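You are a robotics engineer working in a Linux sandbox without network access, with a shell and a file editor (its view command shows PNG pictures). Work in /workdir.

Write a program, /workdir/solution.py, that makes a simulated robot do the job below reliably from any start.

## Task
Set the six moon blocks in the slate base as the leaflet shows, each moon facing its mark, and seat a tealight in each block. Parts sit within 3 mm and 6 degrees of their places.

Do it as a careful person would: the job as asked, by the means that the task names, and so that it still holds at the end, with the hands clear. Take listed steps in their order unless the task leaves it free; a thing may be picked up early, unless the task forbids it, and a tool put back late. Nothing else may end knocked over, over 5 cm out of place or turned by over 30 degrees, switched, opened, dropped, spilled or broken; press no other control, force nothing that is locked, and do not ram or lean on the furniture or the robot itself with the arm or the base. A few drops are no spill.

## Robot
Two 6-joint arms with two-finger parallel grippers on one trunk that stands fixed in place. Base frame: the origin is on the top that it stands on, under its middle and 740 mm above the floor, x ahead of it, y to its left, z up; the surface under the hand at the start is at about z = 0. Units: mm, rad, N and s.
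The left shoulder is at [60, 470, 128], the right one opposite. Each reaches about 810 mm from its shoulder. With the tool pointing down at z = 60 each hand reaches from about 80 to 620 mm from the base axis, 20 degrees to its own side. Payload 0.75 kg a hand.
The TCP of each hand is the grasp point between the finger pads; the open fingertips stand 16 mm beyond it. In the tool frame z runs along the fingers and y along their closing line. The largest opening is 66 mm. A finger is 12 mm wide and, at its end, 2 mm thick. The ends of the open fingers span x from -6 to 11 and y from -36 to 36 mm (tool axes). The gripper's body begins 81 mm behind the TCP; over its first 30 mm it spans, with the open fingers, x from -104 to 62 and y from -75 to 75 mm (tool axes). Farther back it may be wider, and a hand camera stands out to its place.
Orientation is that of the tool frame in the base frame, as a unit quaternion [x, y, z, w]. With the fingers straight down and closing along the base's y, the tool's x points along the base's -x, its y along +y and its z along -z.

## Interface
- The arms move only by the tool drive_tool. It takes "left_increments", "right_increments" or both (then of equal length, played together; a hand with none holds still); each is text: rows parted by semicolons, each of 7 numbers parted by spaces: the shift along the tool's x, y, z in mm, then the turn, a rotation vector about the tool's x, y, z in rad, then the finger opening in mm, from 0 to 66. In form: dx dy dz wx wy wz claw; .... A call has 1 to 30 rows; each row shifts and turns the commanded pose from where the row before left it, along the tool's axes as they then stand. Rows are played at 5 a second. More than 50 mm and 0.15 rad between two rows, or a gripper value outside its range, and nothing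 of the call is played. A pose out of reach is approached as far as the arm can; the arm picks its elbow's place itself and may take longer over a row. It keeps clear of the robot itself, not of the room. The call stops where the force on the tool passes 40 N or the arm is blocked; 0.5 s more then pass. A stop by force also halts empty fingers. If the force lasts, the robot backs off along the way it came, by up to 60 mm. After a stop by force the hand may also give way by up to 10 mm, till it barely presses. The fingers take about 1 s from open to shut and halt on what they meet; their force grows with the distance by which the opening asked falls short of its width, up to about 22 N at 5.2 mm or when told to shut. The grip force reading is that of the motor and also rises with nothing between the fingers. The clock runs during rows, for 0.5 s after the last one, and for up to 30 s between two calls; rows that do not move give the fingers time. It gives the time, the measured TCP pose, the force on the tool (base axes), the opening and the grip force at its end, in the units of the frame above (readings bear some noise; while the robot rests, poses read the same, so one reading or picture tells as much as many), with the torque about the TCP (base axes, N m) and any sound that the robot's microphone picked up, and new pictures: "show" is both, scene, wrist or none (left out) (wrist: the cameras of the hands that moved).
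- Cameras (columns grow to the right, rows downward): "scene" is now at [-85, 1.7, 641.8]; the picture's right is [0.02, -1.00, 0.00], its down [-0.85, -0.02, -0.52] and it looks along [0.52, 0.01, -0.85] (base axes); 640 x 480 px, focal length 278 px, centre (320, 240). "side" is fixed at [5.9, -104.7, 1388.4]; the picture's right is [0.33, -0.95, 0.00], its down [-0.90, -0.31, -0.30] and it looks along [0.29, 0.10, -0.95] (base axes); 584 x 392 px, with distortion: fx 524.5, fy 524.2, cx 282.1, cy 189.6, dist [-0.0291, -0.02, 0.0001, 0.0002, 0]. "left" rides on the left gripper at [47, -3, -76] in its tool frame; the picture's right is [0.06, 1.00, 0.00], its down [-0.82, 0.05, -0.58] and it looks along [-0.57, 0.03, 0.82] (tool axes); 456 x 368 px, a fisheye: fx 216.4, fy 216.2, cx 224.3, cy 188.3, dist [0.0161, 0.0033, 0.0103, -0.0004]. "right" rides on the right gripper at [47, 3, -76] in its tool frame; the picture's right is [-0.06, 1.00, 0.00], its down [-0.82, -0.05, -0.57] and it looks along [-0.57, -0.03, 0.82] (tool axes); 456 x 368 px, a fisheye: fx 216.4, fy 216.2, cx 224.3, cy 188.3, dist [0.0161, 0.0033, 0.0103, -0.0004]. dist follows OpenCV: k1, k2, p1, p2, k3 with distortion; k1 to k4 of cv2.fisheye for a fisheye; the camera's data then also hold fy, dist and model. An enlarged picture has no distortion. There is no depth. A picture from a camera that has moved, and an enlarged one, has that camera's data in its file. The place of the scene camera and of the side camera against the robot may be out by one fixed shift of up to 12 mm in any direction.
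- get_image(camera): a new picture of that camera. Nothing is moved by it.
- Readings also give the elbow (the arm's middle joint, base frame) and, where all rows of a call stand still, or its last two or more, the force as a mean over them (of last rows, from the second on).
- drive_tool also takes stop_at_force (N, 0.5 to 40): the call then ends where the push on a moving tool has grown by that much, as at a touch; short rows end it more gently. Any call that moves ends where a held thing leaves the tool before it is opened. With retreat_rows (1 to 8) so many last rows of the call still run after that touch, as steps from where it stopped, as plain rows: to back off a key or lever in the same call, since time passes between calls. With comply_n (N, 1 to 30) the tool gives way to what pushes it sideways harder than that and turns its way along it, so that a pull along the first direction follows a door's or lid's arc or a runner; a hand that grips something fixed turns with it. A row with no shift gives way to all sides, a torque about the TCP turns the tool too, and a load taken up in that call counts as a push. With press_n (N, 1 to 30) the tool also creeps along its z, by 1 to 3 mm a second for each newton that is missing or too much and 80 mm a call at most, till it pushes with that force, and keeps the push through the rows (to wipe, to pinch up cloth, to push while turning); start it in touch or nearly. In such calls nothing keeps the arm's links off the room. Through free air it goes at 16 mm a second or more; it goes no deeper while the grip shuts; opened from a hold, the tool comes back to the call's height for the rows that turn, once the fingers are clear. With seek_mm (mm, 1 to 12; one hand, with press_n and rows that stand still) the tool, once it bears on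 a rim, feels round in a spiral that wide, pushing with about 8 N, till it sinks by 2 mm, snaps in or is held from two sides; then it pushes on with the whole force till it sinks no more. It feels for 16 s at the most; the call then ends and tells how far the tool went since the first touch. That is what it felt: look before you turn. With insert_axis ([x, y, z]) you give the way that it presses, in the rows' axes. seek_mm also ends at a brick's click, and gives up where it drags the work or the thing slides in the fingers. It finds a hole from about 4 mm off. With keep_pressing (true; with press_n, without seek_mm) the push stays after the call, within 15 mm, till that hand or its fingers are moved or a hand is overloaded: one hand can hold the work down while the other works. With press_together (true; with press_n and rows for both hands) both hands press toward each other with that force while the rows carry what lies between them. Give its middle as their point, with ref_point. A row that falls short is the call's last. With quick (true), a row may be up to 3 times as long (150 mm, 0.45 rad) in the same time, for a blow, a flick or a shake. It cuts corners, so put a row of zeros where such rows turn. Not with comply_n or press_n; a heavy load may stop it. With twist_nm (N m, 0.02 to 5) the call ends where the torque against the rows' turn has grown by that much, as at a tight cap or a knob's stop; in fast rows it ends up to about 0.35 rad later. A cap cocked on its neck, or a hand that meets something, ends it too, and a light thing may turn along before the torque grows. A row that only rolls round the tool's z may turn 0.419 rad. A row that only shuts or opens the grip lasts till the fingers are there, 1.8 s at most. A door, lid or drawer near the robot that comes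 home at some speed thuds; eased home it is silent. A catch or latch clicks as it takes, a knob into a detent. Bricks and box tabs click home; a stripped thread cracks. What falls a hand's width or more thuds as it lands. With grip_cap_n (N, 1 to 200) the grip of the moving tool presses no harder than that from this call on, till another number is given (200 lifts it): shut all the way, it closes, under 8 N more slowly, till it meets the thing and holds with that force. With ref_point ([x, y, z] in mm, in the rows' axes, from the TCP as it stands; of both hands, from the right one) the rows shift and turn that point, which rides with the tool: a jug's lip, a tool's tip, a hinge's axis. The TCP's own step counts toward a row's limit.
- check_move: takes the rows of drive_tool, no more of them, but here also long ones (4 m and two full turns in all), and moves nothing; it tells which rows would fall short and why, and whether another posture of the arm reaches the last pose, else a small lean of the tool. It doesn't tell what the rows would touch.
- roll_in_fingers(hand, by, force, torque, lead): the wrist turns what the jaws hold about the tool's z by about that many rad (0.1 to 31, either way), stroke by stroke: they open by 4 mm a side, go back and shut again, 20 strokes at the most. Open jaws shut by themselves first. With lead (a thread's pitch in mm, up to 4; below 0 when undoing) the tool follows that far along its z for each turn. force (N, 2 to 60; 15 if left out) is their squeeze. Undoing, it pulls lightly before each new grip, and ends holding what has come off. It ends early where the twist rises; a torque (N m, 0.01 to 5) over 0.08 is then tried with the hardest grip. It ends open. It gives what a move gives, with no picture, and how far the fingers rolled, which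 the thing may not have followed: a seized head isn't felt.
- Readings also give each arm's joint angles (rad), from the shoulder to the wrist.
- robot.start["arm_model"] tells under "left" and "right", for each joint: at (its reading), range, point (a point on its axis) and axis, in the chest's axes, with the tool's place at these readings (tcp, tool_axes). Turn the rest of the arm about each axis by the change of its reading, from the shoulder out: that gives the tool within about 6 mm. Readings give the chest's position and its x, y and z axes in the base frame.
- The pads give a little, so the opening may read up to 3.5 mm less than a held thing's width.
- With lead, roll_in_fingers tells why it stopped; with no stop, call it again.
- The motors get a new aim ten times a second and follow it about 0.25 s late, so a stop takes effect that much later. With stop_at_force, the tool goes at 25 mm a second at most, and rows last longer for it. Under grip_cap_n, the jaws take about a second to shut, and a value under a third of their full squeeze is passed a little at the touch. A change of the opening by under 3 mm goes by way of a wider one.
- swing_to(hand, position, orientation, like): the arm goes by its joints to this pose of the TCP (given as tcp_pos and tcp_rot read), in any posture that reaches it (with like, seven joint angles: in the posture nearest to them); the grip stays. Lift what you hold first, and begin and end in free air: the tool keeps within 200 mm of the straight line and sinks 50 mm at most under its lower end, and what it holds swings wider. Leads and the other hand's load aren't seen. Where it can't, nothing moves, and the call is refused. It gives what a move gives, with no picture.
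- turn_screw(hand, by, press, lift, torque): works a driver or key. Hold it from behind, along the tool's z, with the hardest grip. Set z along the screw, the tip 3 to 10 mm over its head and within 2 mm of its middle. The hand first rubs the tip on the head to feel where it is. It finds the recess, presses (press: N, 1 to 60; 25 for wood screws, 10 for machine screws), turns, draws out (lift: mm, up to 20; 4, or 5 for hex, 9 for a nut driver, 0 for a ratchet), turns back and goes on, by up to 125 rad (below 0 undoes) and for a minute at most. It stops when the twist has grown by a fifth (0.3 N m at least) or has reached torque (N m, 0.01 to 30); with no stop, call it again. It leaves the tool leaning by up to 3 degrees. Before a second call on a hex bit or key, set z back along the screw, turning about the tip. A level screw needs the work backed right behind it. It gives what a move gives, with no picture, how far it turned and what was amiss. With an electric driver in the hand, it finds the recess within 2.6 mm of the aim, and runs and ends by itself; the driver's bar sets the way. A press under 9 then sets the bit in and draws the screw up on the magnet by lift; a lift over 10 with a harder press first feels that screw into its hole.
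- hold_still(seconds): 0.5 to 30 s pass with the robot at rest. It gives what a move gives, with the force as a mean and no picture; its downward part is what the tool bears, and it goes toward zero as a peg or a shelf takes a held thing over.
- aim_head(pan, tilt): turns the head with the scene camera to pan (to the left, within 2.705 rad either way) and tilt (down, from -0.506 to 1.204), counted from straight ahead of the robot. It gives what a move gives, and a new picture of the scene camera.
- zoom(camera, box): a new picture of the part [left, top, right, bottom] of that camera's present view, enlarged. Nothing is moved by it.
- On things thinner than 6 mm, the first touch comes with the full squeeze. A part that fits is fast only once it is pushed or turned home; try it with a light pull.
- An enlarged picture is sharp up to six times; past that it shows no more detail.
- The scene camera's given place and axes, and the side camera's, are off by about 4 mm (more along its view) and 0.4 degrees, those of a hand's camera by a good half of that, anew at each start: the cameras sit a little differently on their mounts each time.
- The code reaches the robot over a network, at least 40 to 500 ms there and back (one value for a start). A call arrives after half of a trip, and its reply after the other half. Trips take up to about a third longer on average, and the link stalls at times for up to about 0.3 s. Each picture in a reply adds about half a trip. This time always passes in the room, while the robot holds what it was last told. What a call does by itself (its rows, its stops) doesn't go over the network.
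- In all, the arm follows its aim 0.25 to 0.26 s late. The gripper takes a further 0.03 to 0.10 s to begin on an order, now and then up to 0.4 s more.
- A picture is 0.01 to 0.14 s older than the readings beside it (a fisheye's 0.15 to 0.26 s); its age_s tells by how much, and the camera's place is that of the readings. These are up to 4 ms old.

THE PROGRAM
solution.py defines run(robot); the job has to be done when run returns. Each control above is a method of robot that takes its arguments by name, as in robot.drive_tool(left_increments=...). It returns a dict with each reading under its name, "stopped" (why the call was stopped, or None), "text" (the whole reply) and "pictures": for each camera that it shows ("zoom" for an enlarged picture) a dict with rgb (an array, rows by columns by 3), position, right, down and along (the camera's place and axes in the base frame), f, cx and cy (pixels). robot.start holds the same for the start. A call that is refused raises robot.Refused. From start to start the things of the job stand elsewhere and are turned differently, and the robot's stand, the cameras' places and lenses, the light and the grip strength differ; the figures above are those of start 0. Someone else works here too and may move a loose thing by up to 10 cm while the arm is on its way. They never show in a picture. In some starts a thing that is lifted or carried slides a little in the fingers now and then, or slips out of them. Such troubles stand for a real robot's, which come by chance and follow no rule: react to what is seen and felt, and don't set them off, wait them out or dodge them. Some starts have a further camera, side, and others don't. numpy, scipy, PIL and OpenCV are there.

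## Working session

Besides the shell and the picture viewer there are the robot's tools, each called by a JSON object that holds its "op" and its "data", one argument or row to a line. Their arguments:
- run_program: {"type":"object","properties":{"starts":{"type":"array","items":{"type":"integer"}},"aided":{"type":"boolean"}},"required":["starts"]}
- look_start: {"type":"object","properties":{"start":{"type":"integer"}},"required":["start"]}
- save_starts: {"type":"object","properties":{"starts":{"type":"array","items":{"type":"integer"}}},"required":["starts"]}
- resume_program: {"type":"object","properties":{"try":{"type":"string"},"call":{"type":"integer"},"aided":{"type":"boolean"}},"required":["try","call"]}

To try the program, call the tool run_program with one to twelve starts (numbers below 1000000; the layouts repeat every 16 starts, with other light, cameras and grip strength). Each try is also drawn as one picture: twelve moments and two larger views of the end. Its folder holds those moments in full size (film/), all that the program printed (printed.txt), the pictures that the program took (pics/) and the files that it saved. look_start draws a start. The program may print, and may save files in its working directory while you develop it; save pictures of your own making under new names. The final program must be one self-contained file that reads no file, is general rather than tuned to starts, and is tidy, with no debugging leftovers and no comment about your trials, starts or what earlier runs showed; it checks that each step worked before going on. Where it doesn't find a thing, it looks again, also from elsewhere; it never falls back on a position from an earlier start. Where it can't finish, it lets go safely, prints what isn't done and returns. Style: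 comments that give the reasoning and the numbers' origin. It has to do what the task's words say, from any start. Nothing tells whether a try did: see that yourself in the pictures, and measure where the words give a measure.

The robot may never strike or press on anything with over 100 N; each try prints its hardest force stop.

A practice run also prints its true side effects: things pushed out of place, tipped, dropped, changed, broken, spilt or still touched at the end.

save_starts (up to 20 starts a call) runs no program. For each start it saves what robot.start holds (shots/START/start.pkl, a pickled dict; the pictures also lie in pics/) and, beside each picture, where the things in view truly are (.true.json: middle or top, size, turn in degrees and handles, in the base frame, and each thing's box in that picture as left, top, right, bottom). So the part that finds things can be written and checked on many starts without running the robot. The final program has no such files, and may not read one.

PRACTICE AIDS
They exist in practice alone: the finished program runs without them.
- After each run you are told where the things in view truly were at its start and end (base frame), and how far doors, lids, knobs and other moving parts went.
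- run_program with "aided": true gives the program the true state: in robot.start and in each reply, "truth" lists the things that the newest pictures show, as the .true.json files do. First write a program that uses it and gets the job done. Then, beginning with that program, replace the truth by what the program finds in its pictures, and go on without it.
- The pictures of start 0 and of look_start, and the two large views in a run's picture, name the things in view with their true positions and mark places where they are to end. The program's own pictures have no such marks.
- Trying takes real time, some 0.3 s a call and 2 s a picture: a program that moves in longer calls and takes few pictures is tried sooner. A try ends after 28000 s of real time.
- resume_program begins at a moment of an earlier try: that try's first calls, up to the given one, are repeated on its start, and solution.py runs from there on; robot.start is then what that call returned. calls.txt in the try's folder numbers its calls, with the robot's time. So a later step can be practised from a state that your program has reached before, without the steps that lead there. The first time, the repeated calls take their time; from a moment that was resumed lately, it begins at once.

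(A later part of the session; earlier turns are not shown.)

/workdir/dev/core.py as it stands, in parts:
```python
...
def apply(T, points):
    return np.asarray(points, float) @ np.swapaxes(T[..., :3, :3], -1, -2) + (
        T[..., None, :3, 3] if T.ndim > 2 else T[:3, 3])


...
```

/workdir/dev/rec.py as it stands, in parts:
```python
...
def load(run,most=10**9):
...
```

{"op": "run_program", "data": {
  "starts": [136,137,138,139,140,141,142,143]
}}

```text
start 136: the program ran to its end; ended at 613 s after 303 calls; force stops 0; side effects: none; picture: runs/023_start136/film.png
truly, at the start (base frame, mm): slate base middle [420.0, 95.0, 8.0], turned -85.0 degrees; thin crescent moon block middle [208.0, -241.0, 23.0], turned 44.0 degrees; wide crescent moon block middle [556.0, 393.0, 26.0], turned 163.0 degrees; half moon block middle [200.0, -26.0, 29.0], turned 70.0 degrees; gibbous moon block middle [245.0, 107.0, 32.0], turned -168.0 degrees; nearly full moon block middle [532.0, -192.0, 35.0], turned -165.0 degrees; full moon block middle [242.0, 300.0, 38.0], turned -66.0 degrees; unlit tealight middle [533.0, 165.0, 9.0], turned 160.0 degrees; unlit tealight middle [304.0, -97.0, 9.0], turned 143.0 degrees; unlit tealight middle [104.0, 99.0, 9.0], turned -9.0 degrees; unlit tealight middle [264.0, 221.0, 9.0], turned 166.0 degrees; unlit tealight middle [452.0, -166.0, 9.0], turned -27.0 degrees; unlit tealight middle [421.0, -322.0, 9.0], turned -18.0 degrees; leaflet middle [679.0, 20.0, 133.0], turned -90.0 degrees
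truly, at the end (base frame, mm): slate base middle [420.0, 95.0, 8.0], turned -85.0 degrees; thin crescent moon block middle [412.0, 255.0, 31.0], turned -85.0 degrees; wide crescent moon block middle [417.0, 192.0, 34.0], turned -85.0 degrees; half moon block middle [424.0, 128.0, 37.0], turned -85.0 degrees; gibbous moon block middle [430.0, 63.0, 40.0], turned -85.0 degrees; nearly full moon block middle [435.0, 0.0, 43.0], turned -84.0 degrees; full moon block middle [442.0, -63.0, 46.0], turned -85.0 degrees; unlit tealight middle [424.0, 127.0, 66.0], turned 125.0 degrees; unlit tealight middle [429.0, 63.0, 72.0], turned 153.0 degrees; unlit tealight middle [412.0, 256.0, 54.0], turned -61.0 degrees; unlit tealight middle [417.0, 192.0, 60.0], turned -87.0 degrees; unlit tealight middle [436.0, 0.0, 78.0], turned 23.0 degrees; unlit tealight middle [441.0, -63.0, 84.0], turned 62.0 degrees; top dome middle [265.0, 750.0, 23.0], turned -90.0 degrees; tent spire middle [345.0, 750.0, 34.0], turned -90.0 degrees; new pane middle [260.0, -750.0, 12.0], turned -70.0 degrees
All six blocks are set, each with its tealight.
real 874 cpu 72

start 137: the program ran to its end; ended at 693 s after 370 calls; force stops 0; side effects: none; picture: runs/023_start137/film.png
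truly, at the start (base frame, mm): slate base middle [351.0, -115.0, 8.0], turned -87.0 degrees; thin crescent moon block middle [186.0, -90.0, 23.0], turned 147.0 degrees; wide crescent moon block middle [302.0, 362.0, 26.0], turned -49.0 degrees; half moon block middle [281.0, -394.0, 29.0], turned 156.0 degrees; gibbous moon block middle [111.0, 265.0, 32.0], turned -34.0 degrees; nearly full moon block middle [445.0, -396.0, 35.0], turned -32.0 degrees; full moon block middle [443.0, 255.0, 38.0], turned 160.0 degrees; unlit tealight middle [204.0, 259.0, 9.0], turned 86.0 degrees; unlit tealight middle [233.0, 99.0, 9.0], turned -73.0 degrees; unlit tealight middle [37.0, -197.0, 9.0], turned 149.0 degrees; unlit tealight middle [124.0, 24.0, 9.0], turned -101.0 degrees; unlit tealight middle [227.0, 163.0, 9.0], turned 155.0 degrees; unlit tealight middle [133.0, -197.0, 9.0], turned 158.0 degrees; leaflet middle [528.0, -34.0, 133.0], turned -91.0 degrees
truly, at the end (base frame, mm): slate base middle [351.0, -115.0, 8.0], turned -87.0 degrees; thin crescent moon block middle [350.0, 44.0, 31.0], turned -87.0 degrees; wide crescent moon block middle [353.0, -20.0, 34.0], turned -87.0 degrees; half moon block middle [357.0, -83.0, 37.0], turned -87.0 degrees; gibbous moon block middle [360.0, -147.0, 40.0], turned -87.0 degrees; nearly full moon block middle [363.0, -210.0, 43.0], turned -87.0 degrees; full moon block middle [367.0, -274.0, 46.0], turned -87.0 degrees; unlit tealight middle [351.0, 45.0, 54.0], turned -154.0 degrees; unlit tealight middle [353.0, -19.0, 60.0], turned -33.0 degrees; unlit tealight middle [367.0, -274.0, 84.0], turned -10.0 degrees; unlit tealight middle [360.0, -147.0, 72.0], turned -126.0 degrees; unlit tealight middle [356.0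, -82.0, 66.0], turned -153.0 degrees; unlit tealight middle [363.0, -211.0, 78.0], turned 86.0 degrees; tent spire middle [195.0, 700.0, 34.0], turned -90.0 degrees; top dome middle [115.0, 700.0, 23.0], turned -90.0 degrees; cracked pane middle [345.0, -770.0, 12.0], turned -90.0 degrees
the right hand doesn't find the half moon block as it should be
the left hand doesn't find the wide crescent block as it should be
All six blocks are set, each with its tealight.
real 991 cpu 97

start 138: the program ran to its end; ended at 510 s after 268 calls; force stops 0; side effects: none; picture: runs/023_start138/film.png
truly, at the start (base frame, mm): slate base middle [289.0, 76.0, 8.0], turned -85.0 degrees; thin crescent moon block middle [166.0, 102.0, 23.0], turned -81.0 degrees; wide crescent moon block middle [156.0, 314.0, 26.0], turned 55.0 degrees; half moon block middle [333.0, -221.0, 29.0], turned 47.0 degrees; gibbous moon block middle [260.0, 447.0, 32.0], turned 26.0 degrees; nearly full moon block middle [218.0, -181.0, 35.0], turned 127.0 degrees; full moon block middle [353.0, 403.0, 38.0], turned -52.0 degrees; unlit tealight middle [156.0, 230.0, 9.0], turned -112.0 degrees; unlit tealight middle [62.0, 194.0, 9.0], turned 46.0 degrees; unlit tealight middle [316.0, 323.0, 9.0], turned -81.0 degrees; unlit tealight middle [75.0, 264.0, 9.0], turned 57.0 degrees; unlit tealight middle [146.0, -78.0, 9.0], turned -69.0 degrees; unlit tealight middle [318.0, -312.0, 9.0], turned 53.0 degrees; leaflet middle [517.0, 124.0, 133.0], turned -88.0 degrees
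truly, at the end (base frame, mm): slate base middle [289.0, 76.0, 8.0], turned -85.0 degrees; thin crescent moon block middle [282.0, 235.0, 31.0], turned -85.0 degrees; wide crescent moon block middle [288.0, 172.0, 34.0], turned -85.0 degrees; half moon block middle [292.0, 108.0, 37.0], turned -85.0 degrees; gibbous moon block middle [299.0, 45.0, 40.0], turned -85.0 degrees; nearly full moon block middle [304.0, -19.0, 43.0], turned -85.0 degrees; full moon block middle [311.0, -82.0, 46.0], turned -85.0 degrees; unlit tealight middle [282.0, 236.0, 54.0], turned -99.0 degrees; unlit tealight middle [292.0, 108.0, 66.0], turned -115.0 degrees; unlit tealight middle [299.0, 45.0, 72.0], turned -113.0 degrees; unlit tealight middle [287.0, 172.0, 60.0], turned -143.0 degrees; unlit tealight middle [310.0, -83.0, 84.0], turned -27.0 degrees; unlit tealight middle [303.0, -19.0, 78.0], turned -126.0 degrees; cracked pane middle [345.0, -670.0, 12.0], turned -90.0 degrees; new pane middle [110.0, -700.0, 12.0], turned -70.0 degrees
All six blocks are set, each with its tealight.
real 773 cpu 70

start 139: the program ran to its end; ended at 640 s after 338 calls; force stops 0; side effects: none; picture: runs/023_start139/film.png
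truly, at the start (base frame, mm): slate base middle [278.0, 70.0, 8.0], turned -90.0 degrees; thin crescent moon block middle [269.0, -293.0, 23.0], turned 67.0 degrees; wide crescent moon block middle [164.0, 339.0, 26.0], turned 52.0 degrees; half moon block middle [332.0, -379.0, 29.0], turned -111.0 degrees; gibbous moon block middle [166.0, 247.0, 32.0], turned 142.0 degrees; nearly full moon block middle [421.0, -226.0, 35.0], turned -136.0 degrees; full moon block middle [445.0, 354.0, 38.0], turned 88.0 degrees; unlit tealight middle [89.0, 7.0, 9.0], turned -126.0 degrees; unlit tealight middle [-22.0, 91.0, 9.0], turned 111.0 degrees; unlit tealight middle [364.0, 129.0, 9.0], turned -69.0 degrees; unlit tealight middle [142.0, -196.0, 9.0], turned -47.0 degrees; unlit tealight middle [173.0, 111.0, 9.0], turned -76.0 degrees; unlit tealight middle [171.0, -70.0, 9.0], turned -65.0 degrees; leaflet middle [516.0, 61.0, 133.0], turned -89.0 degrees
truly, at the end (base frame, mm): slate base middle [278.0, 70.0, 8.0], turned -90.0 degrees; thin crescent moon block middle [285.0, 230.0, 31.0], turned -90.0 degrees; wide crescent moon block middle [285.0, 167.0, 34.0], turned -91.0 degrees; half moon block middle [285.0, 103.0, 37.0], turned -90.0 degrees; gibbous moon block middle [285.0, 38.0, 40.0], turned -90.0 degrees; nearly full moon block middle [284.0, -26.0, 43.0], turned -90.0 degrees; full moon block middle [285.0, -90.0, 46.0], turned -90.0 degrees; unlit tealight middle [285.0, 102.0, 66.0], turned 108.0 degrees; unlit tealight middle [285.0, 38.0, 72.0], turned 117.0 degrees; unlit tealight middle [286.0, 230.0, 54.0], turned 169.0 degrees; unlit tealight middle [284.0, -90.0, 84.0], turned 180.0 degrees; unlit tealight middle [285.0, 167.0,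 60.0], turned -56.0 degrees; unlit tealight middle [284.0, -26.0, 78.0], turned -37.0 degrees; cracked pane middle [345.0, -670.0, 12.0], turned -90.0 degrees; new pane middle [110.0, -700.0, 12.0], turned -70.0 degrees
All six blocks are set, each with its tealight.
real 934 cpu 86

start 140: the program ran to its end; ended at 588 s after 295 calls; force stops 0; side effects: none; picture: runs/023_start140/film.png
truly, at the start (base frame, mm): slate base middle [367.0, 44.0, 8.0], turned -88.0 degrees; thin crescent moon block middle [182.0, 59.0, 23.0], turned 24.0 degrees; wide crescent moon block middle [396.0, 356.0, 26.0], turned 104.0 degrees; half moon block middle [254.0, -34.0, 29.0], turned 84.0 degrees; gibbous moon block middle [274.0, 358.0, 32.0], turned -27.0 degrees; nearly full moon block middle [447.0, -231.0, 35.0], turned 153.0 degrees; full moon block middle [480.0, 154.0, 38.0], turned 86.0 degrees; unlit tealight middle [190.0, 202.0, 9.0], turned -161.0 degrees; unlit tealight middle [216.0, -191.0, 9.0], turned -16.0 degrees; unlit tealight middle [263.0, 265.0, 9.0], turned 151.0 degrees; unlit tealight middle [513.0, 282.0, 9.0], turned -179.0 degrees; unlit tealight middle [470.0, -36.0, 9.0], turned -73.0 degrees; unlit tealight middle [155.0, -258.0, 9.0], turned -25.0 degrees; leaflet middle [624.0, -38.0, 133.0], turned -90.0 degrees
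truly, at the end (base frame, mm): slate base middle [367.0, 44.0, 8.0], turned -88.0 degrees; thin crescent moon block middle [369.0, 204.0, 31.0], turned -88.0 degrees; wide crescent moon block middle [370.0, 140.0, 34.0], turned -88.0 degrees; half moon block middle [373.0, 77.0, 37.0], turned -88.0 degrees; gibbous moon block middle [376.0, 12.0, 40.0], turned -87.0 degrees; nearly full moon block middle [378.0, -51.0, 43.0], turned -87.0 degrees; full moon block middle [380.0, -116.0, 46.0], turned -88.0 degrees; unlit tealight middle [370.0, 204.0, 54.0], turned 40.0 degrees; unlit tealight middle [378.0, -51.0, 78.0], turned 119.0 degrees; unlit tealight middle [375.0, 12.0, 72.0], turned 75.0 degrees; unlit tealight middle [370.0, 140.0, 60.0], turned 21.0 degrees; unlit tealight middle [373.0, 77.0, 66.0], turned -148.0 degrees; unlit tealight middle [379.0, -115.0, 84.0], turned -105.0 degrees; new pane middle [210.0, -700.0, 12.0], turned -70.0 degrees; cracked pane middle [445.0, -670.0, 12.0], turned -90.0 degrees; tent spire middle [295.0, 800.0, 34.0], turned -90.0 degrees
the right hand doesn't find the tealight as it should be
All six blocks are set, each with its tealight.
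real 871 cpu 82

start 141: the program ran to its end; ended at 564 s after 302 calls; force stops 0; side effects: none; picture: runs/023_start141/film.png
truly, at the start (base frame, mm): slate base middle [428.0, 20.0, 8.0], turned -90.0 degrees; thin crescent moon block middle [119.0, -66.0, 23.0], turned -16.0 degrees; wide crescent moon block middle [346.0, 422.0, 26.0], turned 2.0 degrees; half moon block middle [510.0, -287.0, 29.0], turned 134.0 degrees; gibbous moon block middle [176.0, 201.0, 32.0], turned 120.0 degrees; nearly full moon block middle [264.0, -281.0, 35.0], turned 7.0 degrees; full moon block middle [500.0, 379.0, 38.0], turned -89.0 degrees; unlit tealight middle [302.0, 25.0, 9.0], turned 21.0 degrees; unlit tealight middle [354.0, 301.0, 9.0], turned -152.0 degrees; unlit tealight middle [221.0, 53.0, 9.0], turned -141.0 degrees; unlit tealight middle [202.0, -88.0, 9.0], turned -105.0 degrees; unlit tealight middle [297.0, -72.0, 9.0], turned 48.0 degrees; unlit tealight middle [520.0, -207.0, 9.0], turned 100.0 degrees; leaflet middle [625.0, 51.0, 133.0], turned -97.0 degrees
truly, at the end (base frame, mm): slate base middle [428.0, 20.0, 8.0], turned -90.0 degrees; thin crescent moon block middle [435.0, 181.0, 31.0], turned -90.0 degrees; wide crescent moon block middle [435.0, 116.0, 34.0], turned -90.0 degrees; half moon block middle [435.0, 52.0, 37.0], turned -90.0 degrees; gibbous moon block middle [435.0, -12.0, 40.0], turned -90.0 degrees; nearly full moon block middle [435.0, -76.0, 43.0], turned -90.0 degrees; full moon block middle [435.0, -140.0, 46.0], turned -90.0 degrees; unlit tealight middle [436.0, 117.0, 60.0], turned -31.0 degrees; unlit tealight middle [436.0, 52.0, 66.0], turned 149.0 degrees; unlit tealight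 middle [435.0, 181.0, 54.0], turned 86.0 degrees; unlit tealight middle [434.0, -76.0, 78.0], turned 118.0 degrees; unlit tealight middle [435.0, -139.0, 84.0], turned 102.0 degrees; unlit tealight middle [434.0, -12.0, 72.0], turned 106.0 degrees; top dome middle [265.0, 750.0, 23.0], turned -90.0 degrees; tent spire middle [345.0, 750.0, 34.0], turned -90.0 degrees; new pane middle [260.0, -750.0, 12.0], turned -70.0 degrees
the left hand doesn't find the tealight as it should be
All six blocks are set, each with its tealight.
real 838 cpu 76

start 142: the program ran to its end; ended at 544 s after 304 calls; force stops 0; side effects: none; picture: runs/023_start142/film.png
truly, at the start (base frame, mm): slate base middle [308.0, -77.0, 8.0], turned -89.0 degrees; thin crescent moon block middle [233.0, -454.0, 23.0], turned 57.0 degrees; wide crescent moon block middle [235.0, 380.0, 26.0], turned -2.0 degrees; half moon block middle [51.0, -120.0, 29.0], turned -96.0 degrees; gibbous moon block middle [400.0, 269.0, 32.0], turned -14.0 degrees; nearly full moon block middle [488.0, -221.0, 35.0], turned 49.0 degrees; full moon block middle [142.0, 127.0, 38.0], turned 61.0 degrees; unlit tealight middle [323.0, 203.0, 9.0], turned 80.0 degrees; unlit tealight middle [388.0, 168.0, 9.0], turned -139.0 degrees; unlit tealight middle [180.0, 33.0, 9.0], turned 100.0 degrees; unlit tealight middle [212.0, -212.0, 9.0], turned 175.0 degrees; unlit tealight middle [274.0, -332.0, 9.0], turned 62.0 degrees; unlit tealight middle [120.0, -262.0, 9.0], turned -16.0 degrees; leaflet middle [563.0, 79.0, 133.0], turned -90.0 degrees
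truly, at the end (base frame, mm): slate base middle [308.0, -77.0, 8.0], turned -89.0 degrees; thin crescent moon block middle [313.0, 84.0, 31.0], turned -89.0 degrees; wide crescent moon block middle [313.0, 20.0, 34.0], turned -89.0 degrees; half moon block middle [315.0, -46.0, 37.0], turned -89.0 degrees; gibbous moon block middle [316.0, -108.0, 40.0], turned -89.0 degrees; nearly full moon block middle [316.0, -172.0, 43.0], turned -89.0 degrees; full moon block middle [318.0, -236.0, 46.0], turned -89.0 degrees; unlit tealight middle [314.0, 83.0, 54.0], turned -12.0 degrees; unlit tealight middle [313.0, 20.0, 60.0], turned 130.0 degrees; unlit tealight middle [314.0, -45.0, 66.0], turned 68.0 degrees; unlit tealight middle [318.0, -237.0, 84.0], turned 88.0 degrees; unlit tealight middle [317.0, -173.0, 78.0], turned 25.0 degrees; unlit tealight middle [316.0, -108.0, 72.0], turned -21.0 degrees; tent spire middle [245.0, 700.0, 34.0], turned -90.0 degrees; top dome middle [165.0, 700.0, 23.0], turned -90.0 degrees; large dome middle [165.0, 775.0, 30.0], turned -90.0 degrees
the right hand doesn't find the thin crescent block as it should be
All six blocks are set, each with its tealight.
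real 839 cpu 82

start 143: the program ran to its end; ended at 637 s after 312 calls; force stops 0; side effects: none; picture: runs/023_start143/film.png
truly, at the start (base frame, mm): slate base middle [360.0, -32.0, 8.0], turned -90.0 degrees; thin crescent moon block middle [91.0, -87.0, 23.0], turned 89.0 degrees; wide crescent moon block middle [329.0, 431.0, 26.0], turned -56.0 degrees; half moon block middle [458.0, -263.0, 29.0], turned 90.0 degrees; gibbous moon block middle [115.0, 64.0, 32.0], turned 42.0 degrees; nearly full moon block middle [180.0, -319.0, 35.0], turned -156.0 degrees; full moon block middle [509.0, 279.0, 38.0], turned 142.0 degrees; unlit tealight middle [264.0, 101.0, 9.0], turned -165.0 degrees; unlit tealight middle [477.0, -86.0, 9.0], turned -108.0 degrees; unlit tealight middle [230.0, 224.0, 9.0], turned -113.0 degrees; unlit tealight middle [302.0, -368.0, 9.0], turned 33.0 degrees; unlit tealight middle [210.0, 6.0, 9.0], turned -120.0 degrees; unlit tealight middle [212.0, -177.0, 9.0], turned -51.0 degrees; leaflet middle [627.0, -63.0, 133.0], turned -91.0 degrees
truly, at the end (base frame, mm): slate base middle [360.0, -32.0, 8.0], turned -90.0 degrees; thin crescent moon block middle [366.0, 128.0, 31.0], turned -90.0 degrees; wide crescent moon block middle [366.0, 65.0, 34.0], turned -90.0 degrees; half moon block middle [367.0, 1.0, 37.0], turned -90.0 degrees; gibbous moon block middle [367.0, -63.0, 40.0], turned -90.0 degrees; nearly full moon block middle [367.0, -128.0, 43.0], turned -90.0 degrees; full moon block middle [368.0, -191.0, 46.0], turned -89.0 degrees; unlit tealight middle [367.0, 65.0, 60.0], turned -123.0 degrees; unlit tealight middle [366.0, 1.0, 66.0], turned -125.0 degrees; unlit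 tealight middle [367.0, 128.0, 54.0], turned -10.0 degrees; unlit tealight middle [366.0, -63.0, 72.0], turned -56.0 degrees; unlit tealight middle [367.0, -192.0, 84.0], turned 22.0 degrees; unlit tealight middle [366.0, -128.0, 78.0], turned 12.0 degrees; tent spire middle [295.0, 700.0, 34.0], turned -90.0 degrees; new pane middle [210.0, -800.0, 12.0], turned -70.0 degrees
All six blocks are set, each with its tealight.
real 896 cpu 78
```

```bash
cd /workdir; for r in 137 140 141 142; do echo == $r; grep -B4 -A5 "^### the" runs/023_start$r/notes.txt | cut -c1-190; done
```

```text
== 137
plan half moon block [ 278. -394.]  0.0 right final tilt 0
  L17 t137.3 r at [ 279. -396.  103.] dT [-0.7  0.8 -1.8  0.1  0.4 -0.1] sup 144/263 tgt 0.00 [0. 0. 0.]  
  L18 t137.3 r WIDE at [ 279. -396.  103.] dT [-0.8  0.9 -1.9  0.2  0.4 -0.1] sup 144/263 tgt 0.00 [0. 0. 0.]  
  L19 t137.3 r at [ 279. -396.  103.] dT [-0.5  0.8 -1.5  0.2  0.4 -0.1] sup 144/145   
### the right hand doesn't find the half moon block as it should be
-- call 79 t 137.3 missing []
   check half moon block [ 232. -451.   31.] sup 1.0 [0.15 1.69] -1.0
  L20 t147.8 r at [ 276. -529.   87.] dT [ 2.6  1.9 -2.4 -0.5  1.   0.2] sup 202/213 tgt 1.00 [ 0.   0.1 -0.1]  
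peek {'moon': array([-1., -1.,  0.,  0.])}
-- call 85 t 147.8 missing []
--
  L65 t470.1 l at [348. -14.  95.] dT [-0.1  0.1  0.3 -0.   0.   0. ] sup 332/343 tgt 0.97 [-0. -0. -0.] held 0.94 [ 0. -0. -0. -0. -0.  0.] 
     line_up off 0.70 [-1.45  0.12 17.03] [ 0.    0.22 -0.45] sag [-1.0, 0.0, -7.0, 4.0, -0.0, -7.0] F [-0.6, 1.4, 2.1]
  L66 t473.2 l at [351. -18.  83.] dT [-0.3  0.3  0.1  0.1  0.  -0.1] sup 298/343 tgt 0.45 [ 0.7 -0.   0. ] held 0.91 [ 0.  -0.1 -0.  -0.  -0.  -0. ] 
  L67 t473.2 l WIDE at [351. -18.  83.] dT [-0.3  0.3  0.1  0.1  0.  -0.1] sup 297/343 tgt 0.44 [0.7 0.  0. ] held 0.91 [ 0.5 -0.  -0.5 -0.   0.3 -0. ] 
### the left hand doesn't find the wide crescent block as it should be
-- call 249 t 473.2 missing []
  L68 t478.2 l at [228. -38.  50.] dT [-0.9 -0.4 -2.5  0.9  0.2 -0.4] sup 107/110  held 1.00 [ 0.   0.2 -0.   0.  -0.   0. ] 
plan tealight [230.  99.]  0.6 left final tilt 16
  L69 t500.9 l at [222.  94.  63.] dT [ 0.5  1.   0.9 -0.3  0.5  0. ] sup 111/111 tgt 1.00 [-0.   0.2 -0. ]  
  L70 t503.5 l at [230. 103.  42.] dT [-0.1  0.2  0.5 -0.2  0.3  0. ] sup 78/83 tgt 1.00 [ 0.2  0.1 -0. ]  
== 140
plan tealight [469. -30.]  5.9 right via [150. -40.] tilt 23
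  L5 t48.5 r at [465. -38.  61.] dT [ 1.8  0.7  3.1 -0.2 -0.3 -0.1] sup 62/104 tgt 0.00 [0. 0. 0.]  
  L6 t48.5 r WIDE at [465. -38.  61.] dT [ 4.2  2.7 14.9 -3.9 -1.2  1.7] sup 49/104 tgt 0.15 [ 0.1 -0.  -0. ]  
  L7 t48.5 r at [465. -38.  61.] dT [ 1.9  0.8  3.3 -0.1 -0.2 -0.1] sup 62/64   
### the right hand doesn't find the tealight as it should be
-- call 32 t 48.5 missing ['tealight']
plan thin crescent block [180.  63.]  0.1 left final tilt 0
  L8 t67.0 l at [180.  61.  91.] dT [ 0.6 -1.1 -1.2  0.2 -0.  -0.1] sup 405/417 tgt 1.00 [ 0.1 -0.2  0. ]  
  L9 t69.9 l at [178.  62.  70.] dT [-0.  -0.5  0.2 -0.  -0.  -0. ] sup 378/387 tgt 1.00 [-0.1  0.  -0. ]  
     line_up off 1.47 [-2.25 -1.3  31.6 ] [-0.25 -0.05 -0.35] sag [3.0, -5.0, -1.0, -12.0, 1.0, 3.0] F [-0.7, -0.2, 2.3]
== 141
  L56 t403.8 l at [355. 296.  62.] dT [ 0.  -0.5  0.3  0.2 -0.1  0.1] sup 74/75 tgt 1.00 [-0.1 -0.   0. ]  
  L57 t406.1 l at [356. 305.  42.] dT [ 2.4  2.8  4.1 -0.6  0.6  1.9] sup 18/58 tgt 0.15 [-0.2 -0.  -0. ]  
  L58 t406.1 l WIDE at [356. 305.  42.] dT [ 3.2  2.9  3.4 -0.3  0.4  2.4] sup 20/58 tgt 0.17 [-0. -0. -0.]  
  L59 t406.1 l at [356. 305.  42.] dT [-0.1 -1.3 -1.5  0.2  0.1 -0.3] sup 19/19   
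### the left hand doesn't find the tealight as it should be
-- call 222 t 406.1 missing []
   check slate base [426.  21.   8.] sup 0.77 [0.08 0.01] -0.0
   check tealight [291. 277.   9.] sup 1.0 [ 2.03 -0.2 ] 0.0
plan tealight [291. 277.]  0.5 left final tilt 16
  L60 t419.9 l at [285. 274.  63.] dT [-2.5 -0.6 -0.3 -0.8  0.7 -0.5] sup 74/75 tgt 1.00 [ 0.2 -0.1 -0. ]  
== 142
-- call 30 t 38.8 missing []
  L5 t44.6 r at [ 263. -542.   80.] dT [-2.5  0.7  0.5  0.5  0.3  0.1] sup 357/560 tgt 0.10 [0.1 0.  0. ]  
  L6 t44.6 r WIDE at [ 263. -542.   80.] dT [-2.8  0.9  0.7  0.6  0.3  0.2] sup 358/560 tgt 0.09 [ 0.1  0.  -0. ]  
  L7 t44.6 r at [ 263. -542.   80.] dT [-2.5  0.4  0.4  0.5  0.3  0.1] sup 344/436   
### the right hand doesn't find the thin crescent block as it should be
-- call 33 t 44.6 missing []
   check tealight [ 278. -329.    9.] sup None [-0.11 -0.02] -0.0
   check tealight [327. 207.   9.] sup None [-0.24 -0.14] -0.0
   check tealight [391. 172.   9.] sup None [-0.06 -0.04] -0.0
   check thin crescent block [ 220. -399.   23.] sup 1.0 [ 0.85 -2.43] -0.9
```

```bash
cd /workdir/runs/023_start137; python3 -c "
import cv2,numpy as np
cv2.imwrite('/tmp/a.png',np.hstack([cv2.resize(cv2.imread('look%03d.jpg'%k)[80:380,80:380],None,fx=2,fy=2,interpolation=cv2.INTER_CUBIC) for k in (65,66)]))"
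```

```text
(no output)
```

View /tmp/a.png

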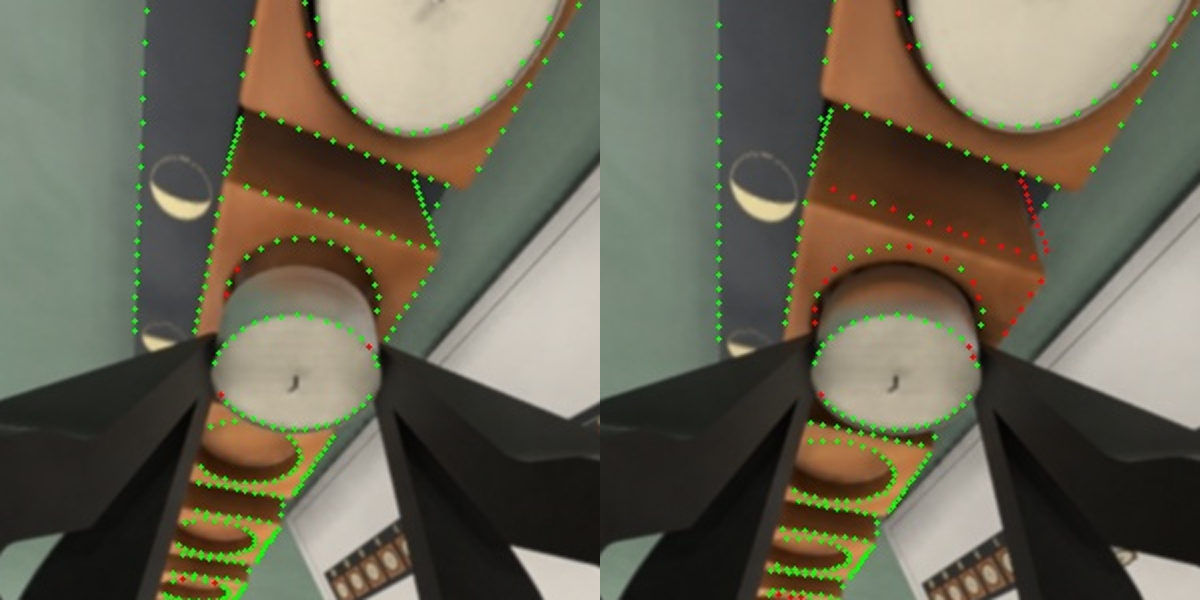

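```bash
cd /workdir; export OMP_NUM_THREADS=1; grep -B8 -A22 " L66 " runs/023_start137/notes.txt | cut -c1-190; python3 - <<'EOF'
import sys; sys.path.insert(0,'dev')
from rec import *
import pickle
np.set_printoptions(precision=3,suppress=True,linewidth=200)
K=pickle.load(open('runs/023_start137/looks.pkl','rb')); c=[k['call'] for k in K if k['n']==66][0]
log=load('023_start137',c+2)
for e in log[c-6:c+1]:
    if e[0]=='drive_tool':
        o=e[2]; R=np.array([[float(v) for v in r.split()] for r in e[1]['left_increments'].split(';')]); rot=Rot.from_quat(o['left_tcp_rot'])
        print(len(R),'cmd',rot.apply(R[:,:3].sum(0)),'pos',o['left_tcp_pos'],'q',o['left_joint angles'],'F',o['left_contact_force'])
EOF
```

```text
  L62 t456.5 l at [224. 166.  43.] dT [ 0.1 -0.3  0.2  0.2  0.1  0. ] sup 315/334 tgt 1.00 [ 0. -0. -0.]  
     line_up off 1.91 [-0.99 -2.22 17.35] [-0.31  0.12 -0.16] sag [4.0, 3.0, -2.0, 5.0, 1.0, -3.0] F [-0.1, 0.8, 2.8]
  L63 t459.4 l at [225. 168.  40.] dT [-0.2  0.1  0.  -0.1  0.   0.1] sup 300/321 tgt 1.00 [-0. -0. -0.]  
     line_up off 0.78 [ 0.17 -0.61 14.65] [ 0.12 -0.03 -0.02] sag [3.0, -2.0, -1.0, 5.0, 4.0, -2.0] F [-0.1, -1.1, 2.8]
    gripped w 36.3 grip err [ 0.23 -0.34 -0.12  0.1   0.19  0.03]
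  L64 t467.2 l at [348. -14. 108.] dT [ 0.5 -0.1 -0.2 -0.5 -0.1  0. ] sup 329/343 tgt 1.00 [-0.1  0.1  0. ] held 0.97 [ 0.  -0.  -0.1 -0.  -0.   0. ] 
  L65 t470.1 l at [348. -14.  95.] dT [-0.1  0.1  0.3 -0.   0.   0. ] sup 332/343 tgt 0.97 [-0. -0. -0.] held 0.94 [ 0. -0. -0. -0. -0.  0.] 
     line_up off 0.70 [-1.45  0.12 17.03] [ 0.    0.22 -0.45] sag [-1.0, 0.0, -7.0, 4.0, -0.0, -7.0] F [-0.6, 1.4, 2.1]
  L66 t473.2 l at [351. -18.  83.] dT [-0.3  0.3  0.1  0.1  0.  -0.1] sup 298/343 tgt 0.45 [ 0.7 -0.   0. ] held 0.91 [ 0.  -0.1 -0.  -0.  -0.  -0. ] 
  L67 t473.2 l WIDE at [351. -18.  83.] dT [-0.3  0.3  0.1  0.1  0.  -0.1] sup 297/343 tgt 0.44 [0.7 0.  0. ] held 0.91 [ 0.5 -0.  -0.5 -0.   0.3 -0. ] 
### the left hand doesn't find the wide crescent block as it should be
-- call 249 t 473.2 missing []
  L68 t478.2 l at [228. -38.  50.] dT [-0.9 -0.4 -2.5  0.9  0.2 -0.4] sup 107/110  held 1.00 [ 0.   0.2 -0.   0.  -0.   0. ] 
plan tealight [230.  99.]  0.6 left final tilt 16
  L69 t500.9 l at [222.  94.  63.] dT [ 0.5  1.   0.9 -0.3  0.5  0. ] sup 111/111 tgt 1.00 [-0.   0.2 -0. ]  
  L70 t503.5 l at [230. 103.  42.] dT [-0.1  0.2  0.5 -0.2  0.3  0. ] sup 78/83 tgt 1.00 [ 0.2  0.1 -0. ]  
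     line_up off 1.74 [-2.45 -0.79 16.21] [-0.23  0.61 -0.29] sag [-0.0, -3.0, 5.0, 9.0, -3.0, -11.0] F [-0.5, 0.4, 2.7]
  L71 t506.3 l at [232. 104.  40.] dT [ 0.1 -0.2 -0.2  0.1 -0.   0.3] sup 81/82 tgt 1.00 [ 0.1 -0.2 -0. ]  
     line_up off 1.48 [ 0.73  0.69 15.44] [-0.04 -0.24  0.  ] sag [-4.0, -3.0, 1.0, 9.0, 2.0, -9.0] F [0.0, -1.8, 3.5]
    gripped w 36.3 grip err [ 0.49 -0.97  1.72  0.1   0.27 -0.06]
  L72 t515.5 l at [346. -16. 112.] dT [ 1.2  1.  -0.   0.1  0.  -0.2] sup 348/364 tgt 1.00 [-0.   0.1  0. ] held 0.97 [-0.8 -0.3 -0.9 -0.   0.  -0. ] 
  L73 t518.4 l at [347. -16.  93.] dT [-0.6  0.1  0.5 -0.   0.1  0. ] sup 318/340 tgt 0.97 [-0.  0.  0.] held 0.91 [ 0.   0.   0.5 -0.  -0.   0. ] 
     line_up off 1.65 [-2.63 -1.   13.71] [ 0.07  0.34 -0.13] sag [2.0, -7.0, 8.0, 2.0, -7.0, -0.0] F [-0.4, -0.6, 2.2]
  L74 t521.7 l at [350. -15.  95.] dT [ 0.1 -0.1  0.1 -0.  -0.  -0. ] sup 327/345 tgt 1.00 [-0.   0.   0.1] held 0.91 [ 0.1  0.   0.   0.  -0.   0. ] 
     line_up off 2.23 [ 1.25 -0.46 16.31] [-0.08 -0.24 -0.32] sag [-1.0, -7.0, 8.0, 0.0, -4.0, -6.0] F [0.6, -1.2, 3.1]
  L75 t524.7 l at [346. -17.  95.] dT [ 0.1 -0.1 -0.1 -0.   0.  -0. ] sup 322/337 tgt 1.00 [-0.   0.1  0. ] held 0.91 [-0.2 -0.1  0.3 -0.   0.  -0. ] 
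     line_up off 2.34 [-3.32 -2.23 16.72] [ 0.04  0.05 -0.02] sag [6.0, -8.0, 13.0, -3.0, -9.0, 3.0] F [0.0, -1.2, 1.7]
  L76 t527.9 l at [349. -13.  93.] dT [-0.1  0.1 -0.1  0.1 -0.  -0.1] sup 322/338 tgt 0.95 [-0.  -0.1  0. ] held 1.00 [ 0.1  0.1 -1.2  0.  -0.   0. ] 
     line_up off 2.75 [-0.02  2.17 15.79] [ 0.02  0.37 -0.15] sag [-2.0, -6.0, 4.0, 8.0, -7.0, -9.0] F [0.9, -1.3, 2.7]
  L77 t531.0 l at [349. -16.  95.] dT [ 0.1 -0.1  0.3  0.  -0.   0.1] sup 325/339 tgt 1.00 [-0.1  0.1  0. ] held 0.91 [-0.2 -0.   1.5 -0.   0.  -0. ] 
     line_up off 1.27 [ 0.22 -1.85 15.75] [-0.21 -0.5  -0.18] sag [-0.0, -4.0, 5.0, 1.0, -1.0, -6.0] F [-0.2, -1.0, 3.1]
4 cmd [0. 0. 0.] pos [225.3, 159.2, 24.1] q [1.002, 0.086, 0.0, 2.241, 0.257, 0.586, -0.831] F [0.3, -1.5, 3.7]
14 cmd [ 168.263 -146.117   86.276] pos [348.4, -22.5, 107.1] q [1.033, 0.593, 0.0, 1.129, 0.024, 1.131, -0.223] F [1.3, -0.6, 2.3]
7 cmd [ -0.483  -1.864 -14.698] pos [348.4, -23.2, 93.4] q [1.026, 0.606, 0.0, 1.154, 0.049, 1.094, -0.246] F [-0.6, 1.4, 2.1]
8 cmd [  1.392  -0.326 -17.072] pos [351.1, -26.5, 81.8] q [1.025, 0.623, 0.0, 1.164, 0.054, 1.056, -0.251] F [2.8, -4.8, 3.8]
```

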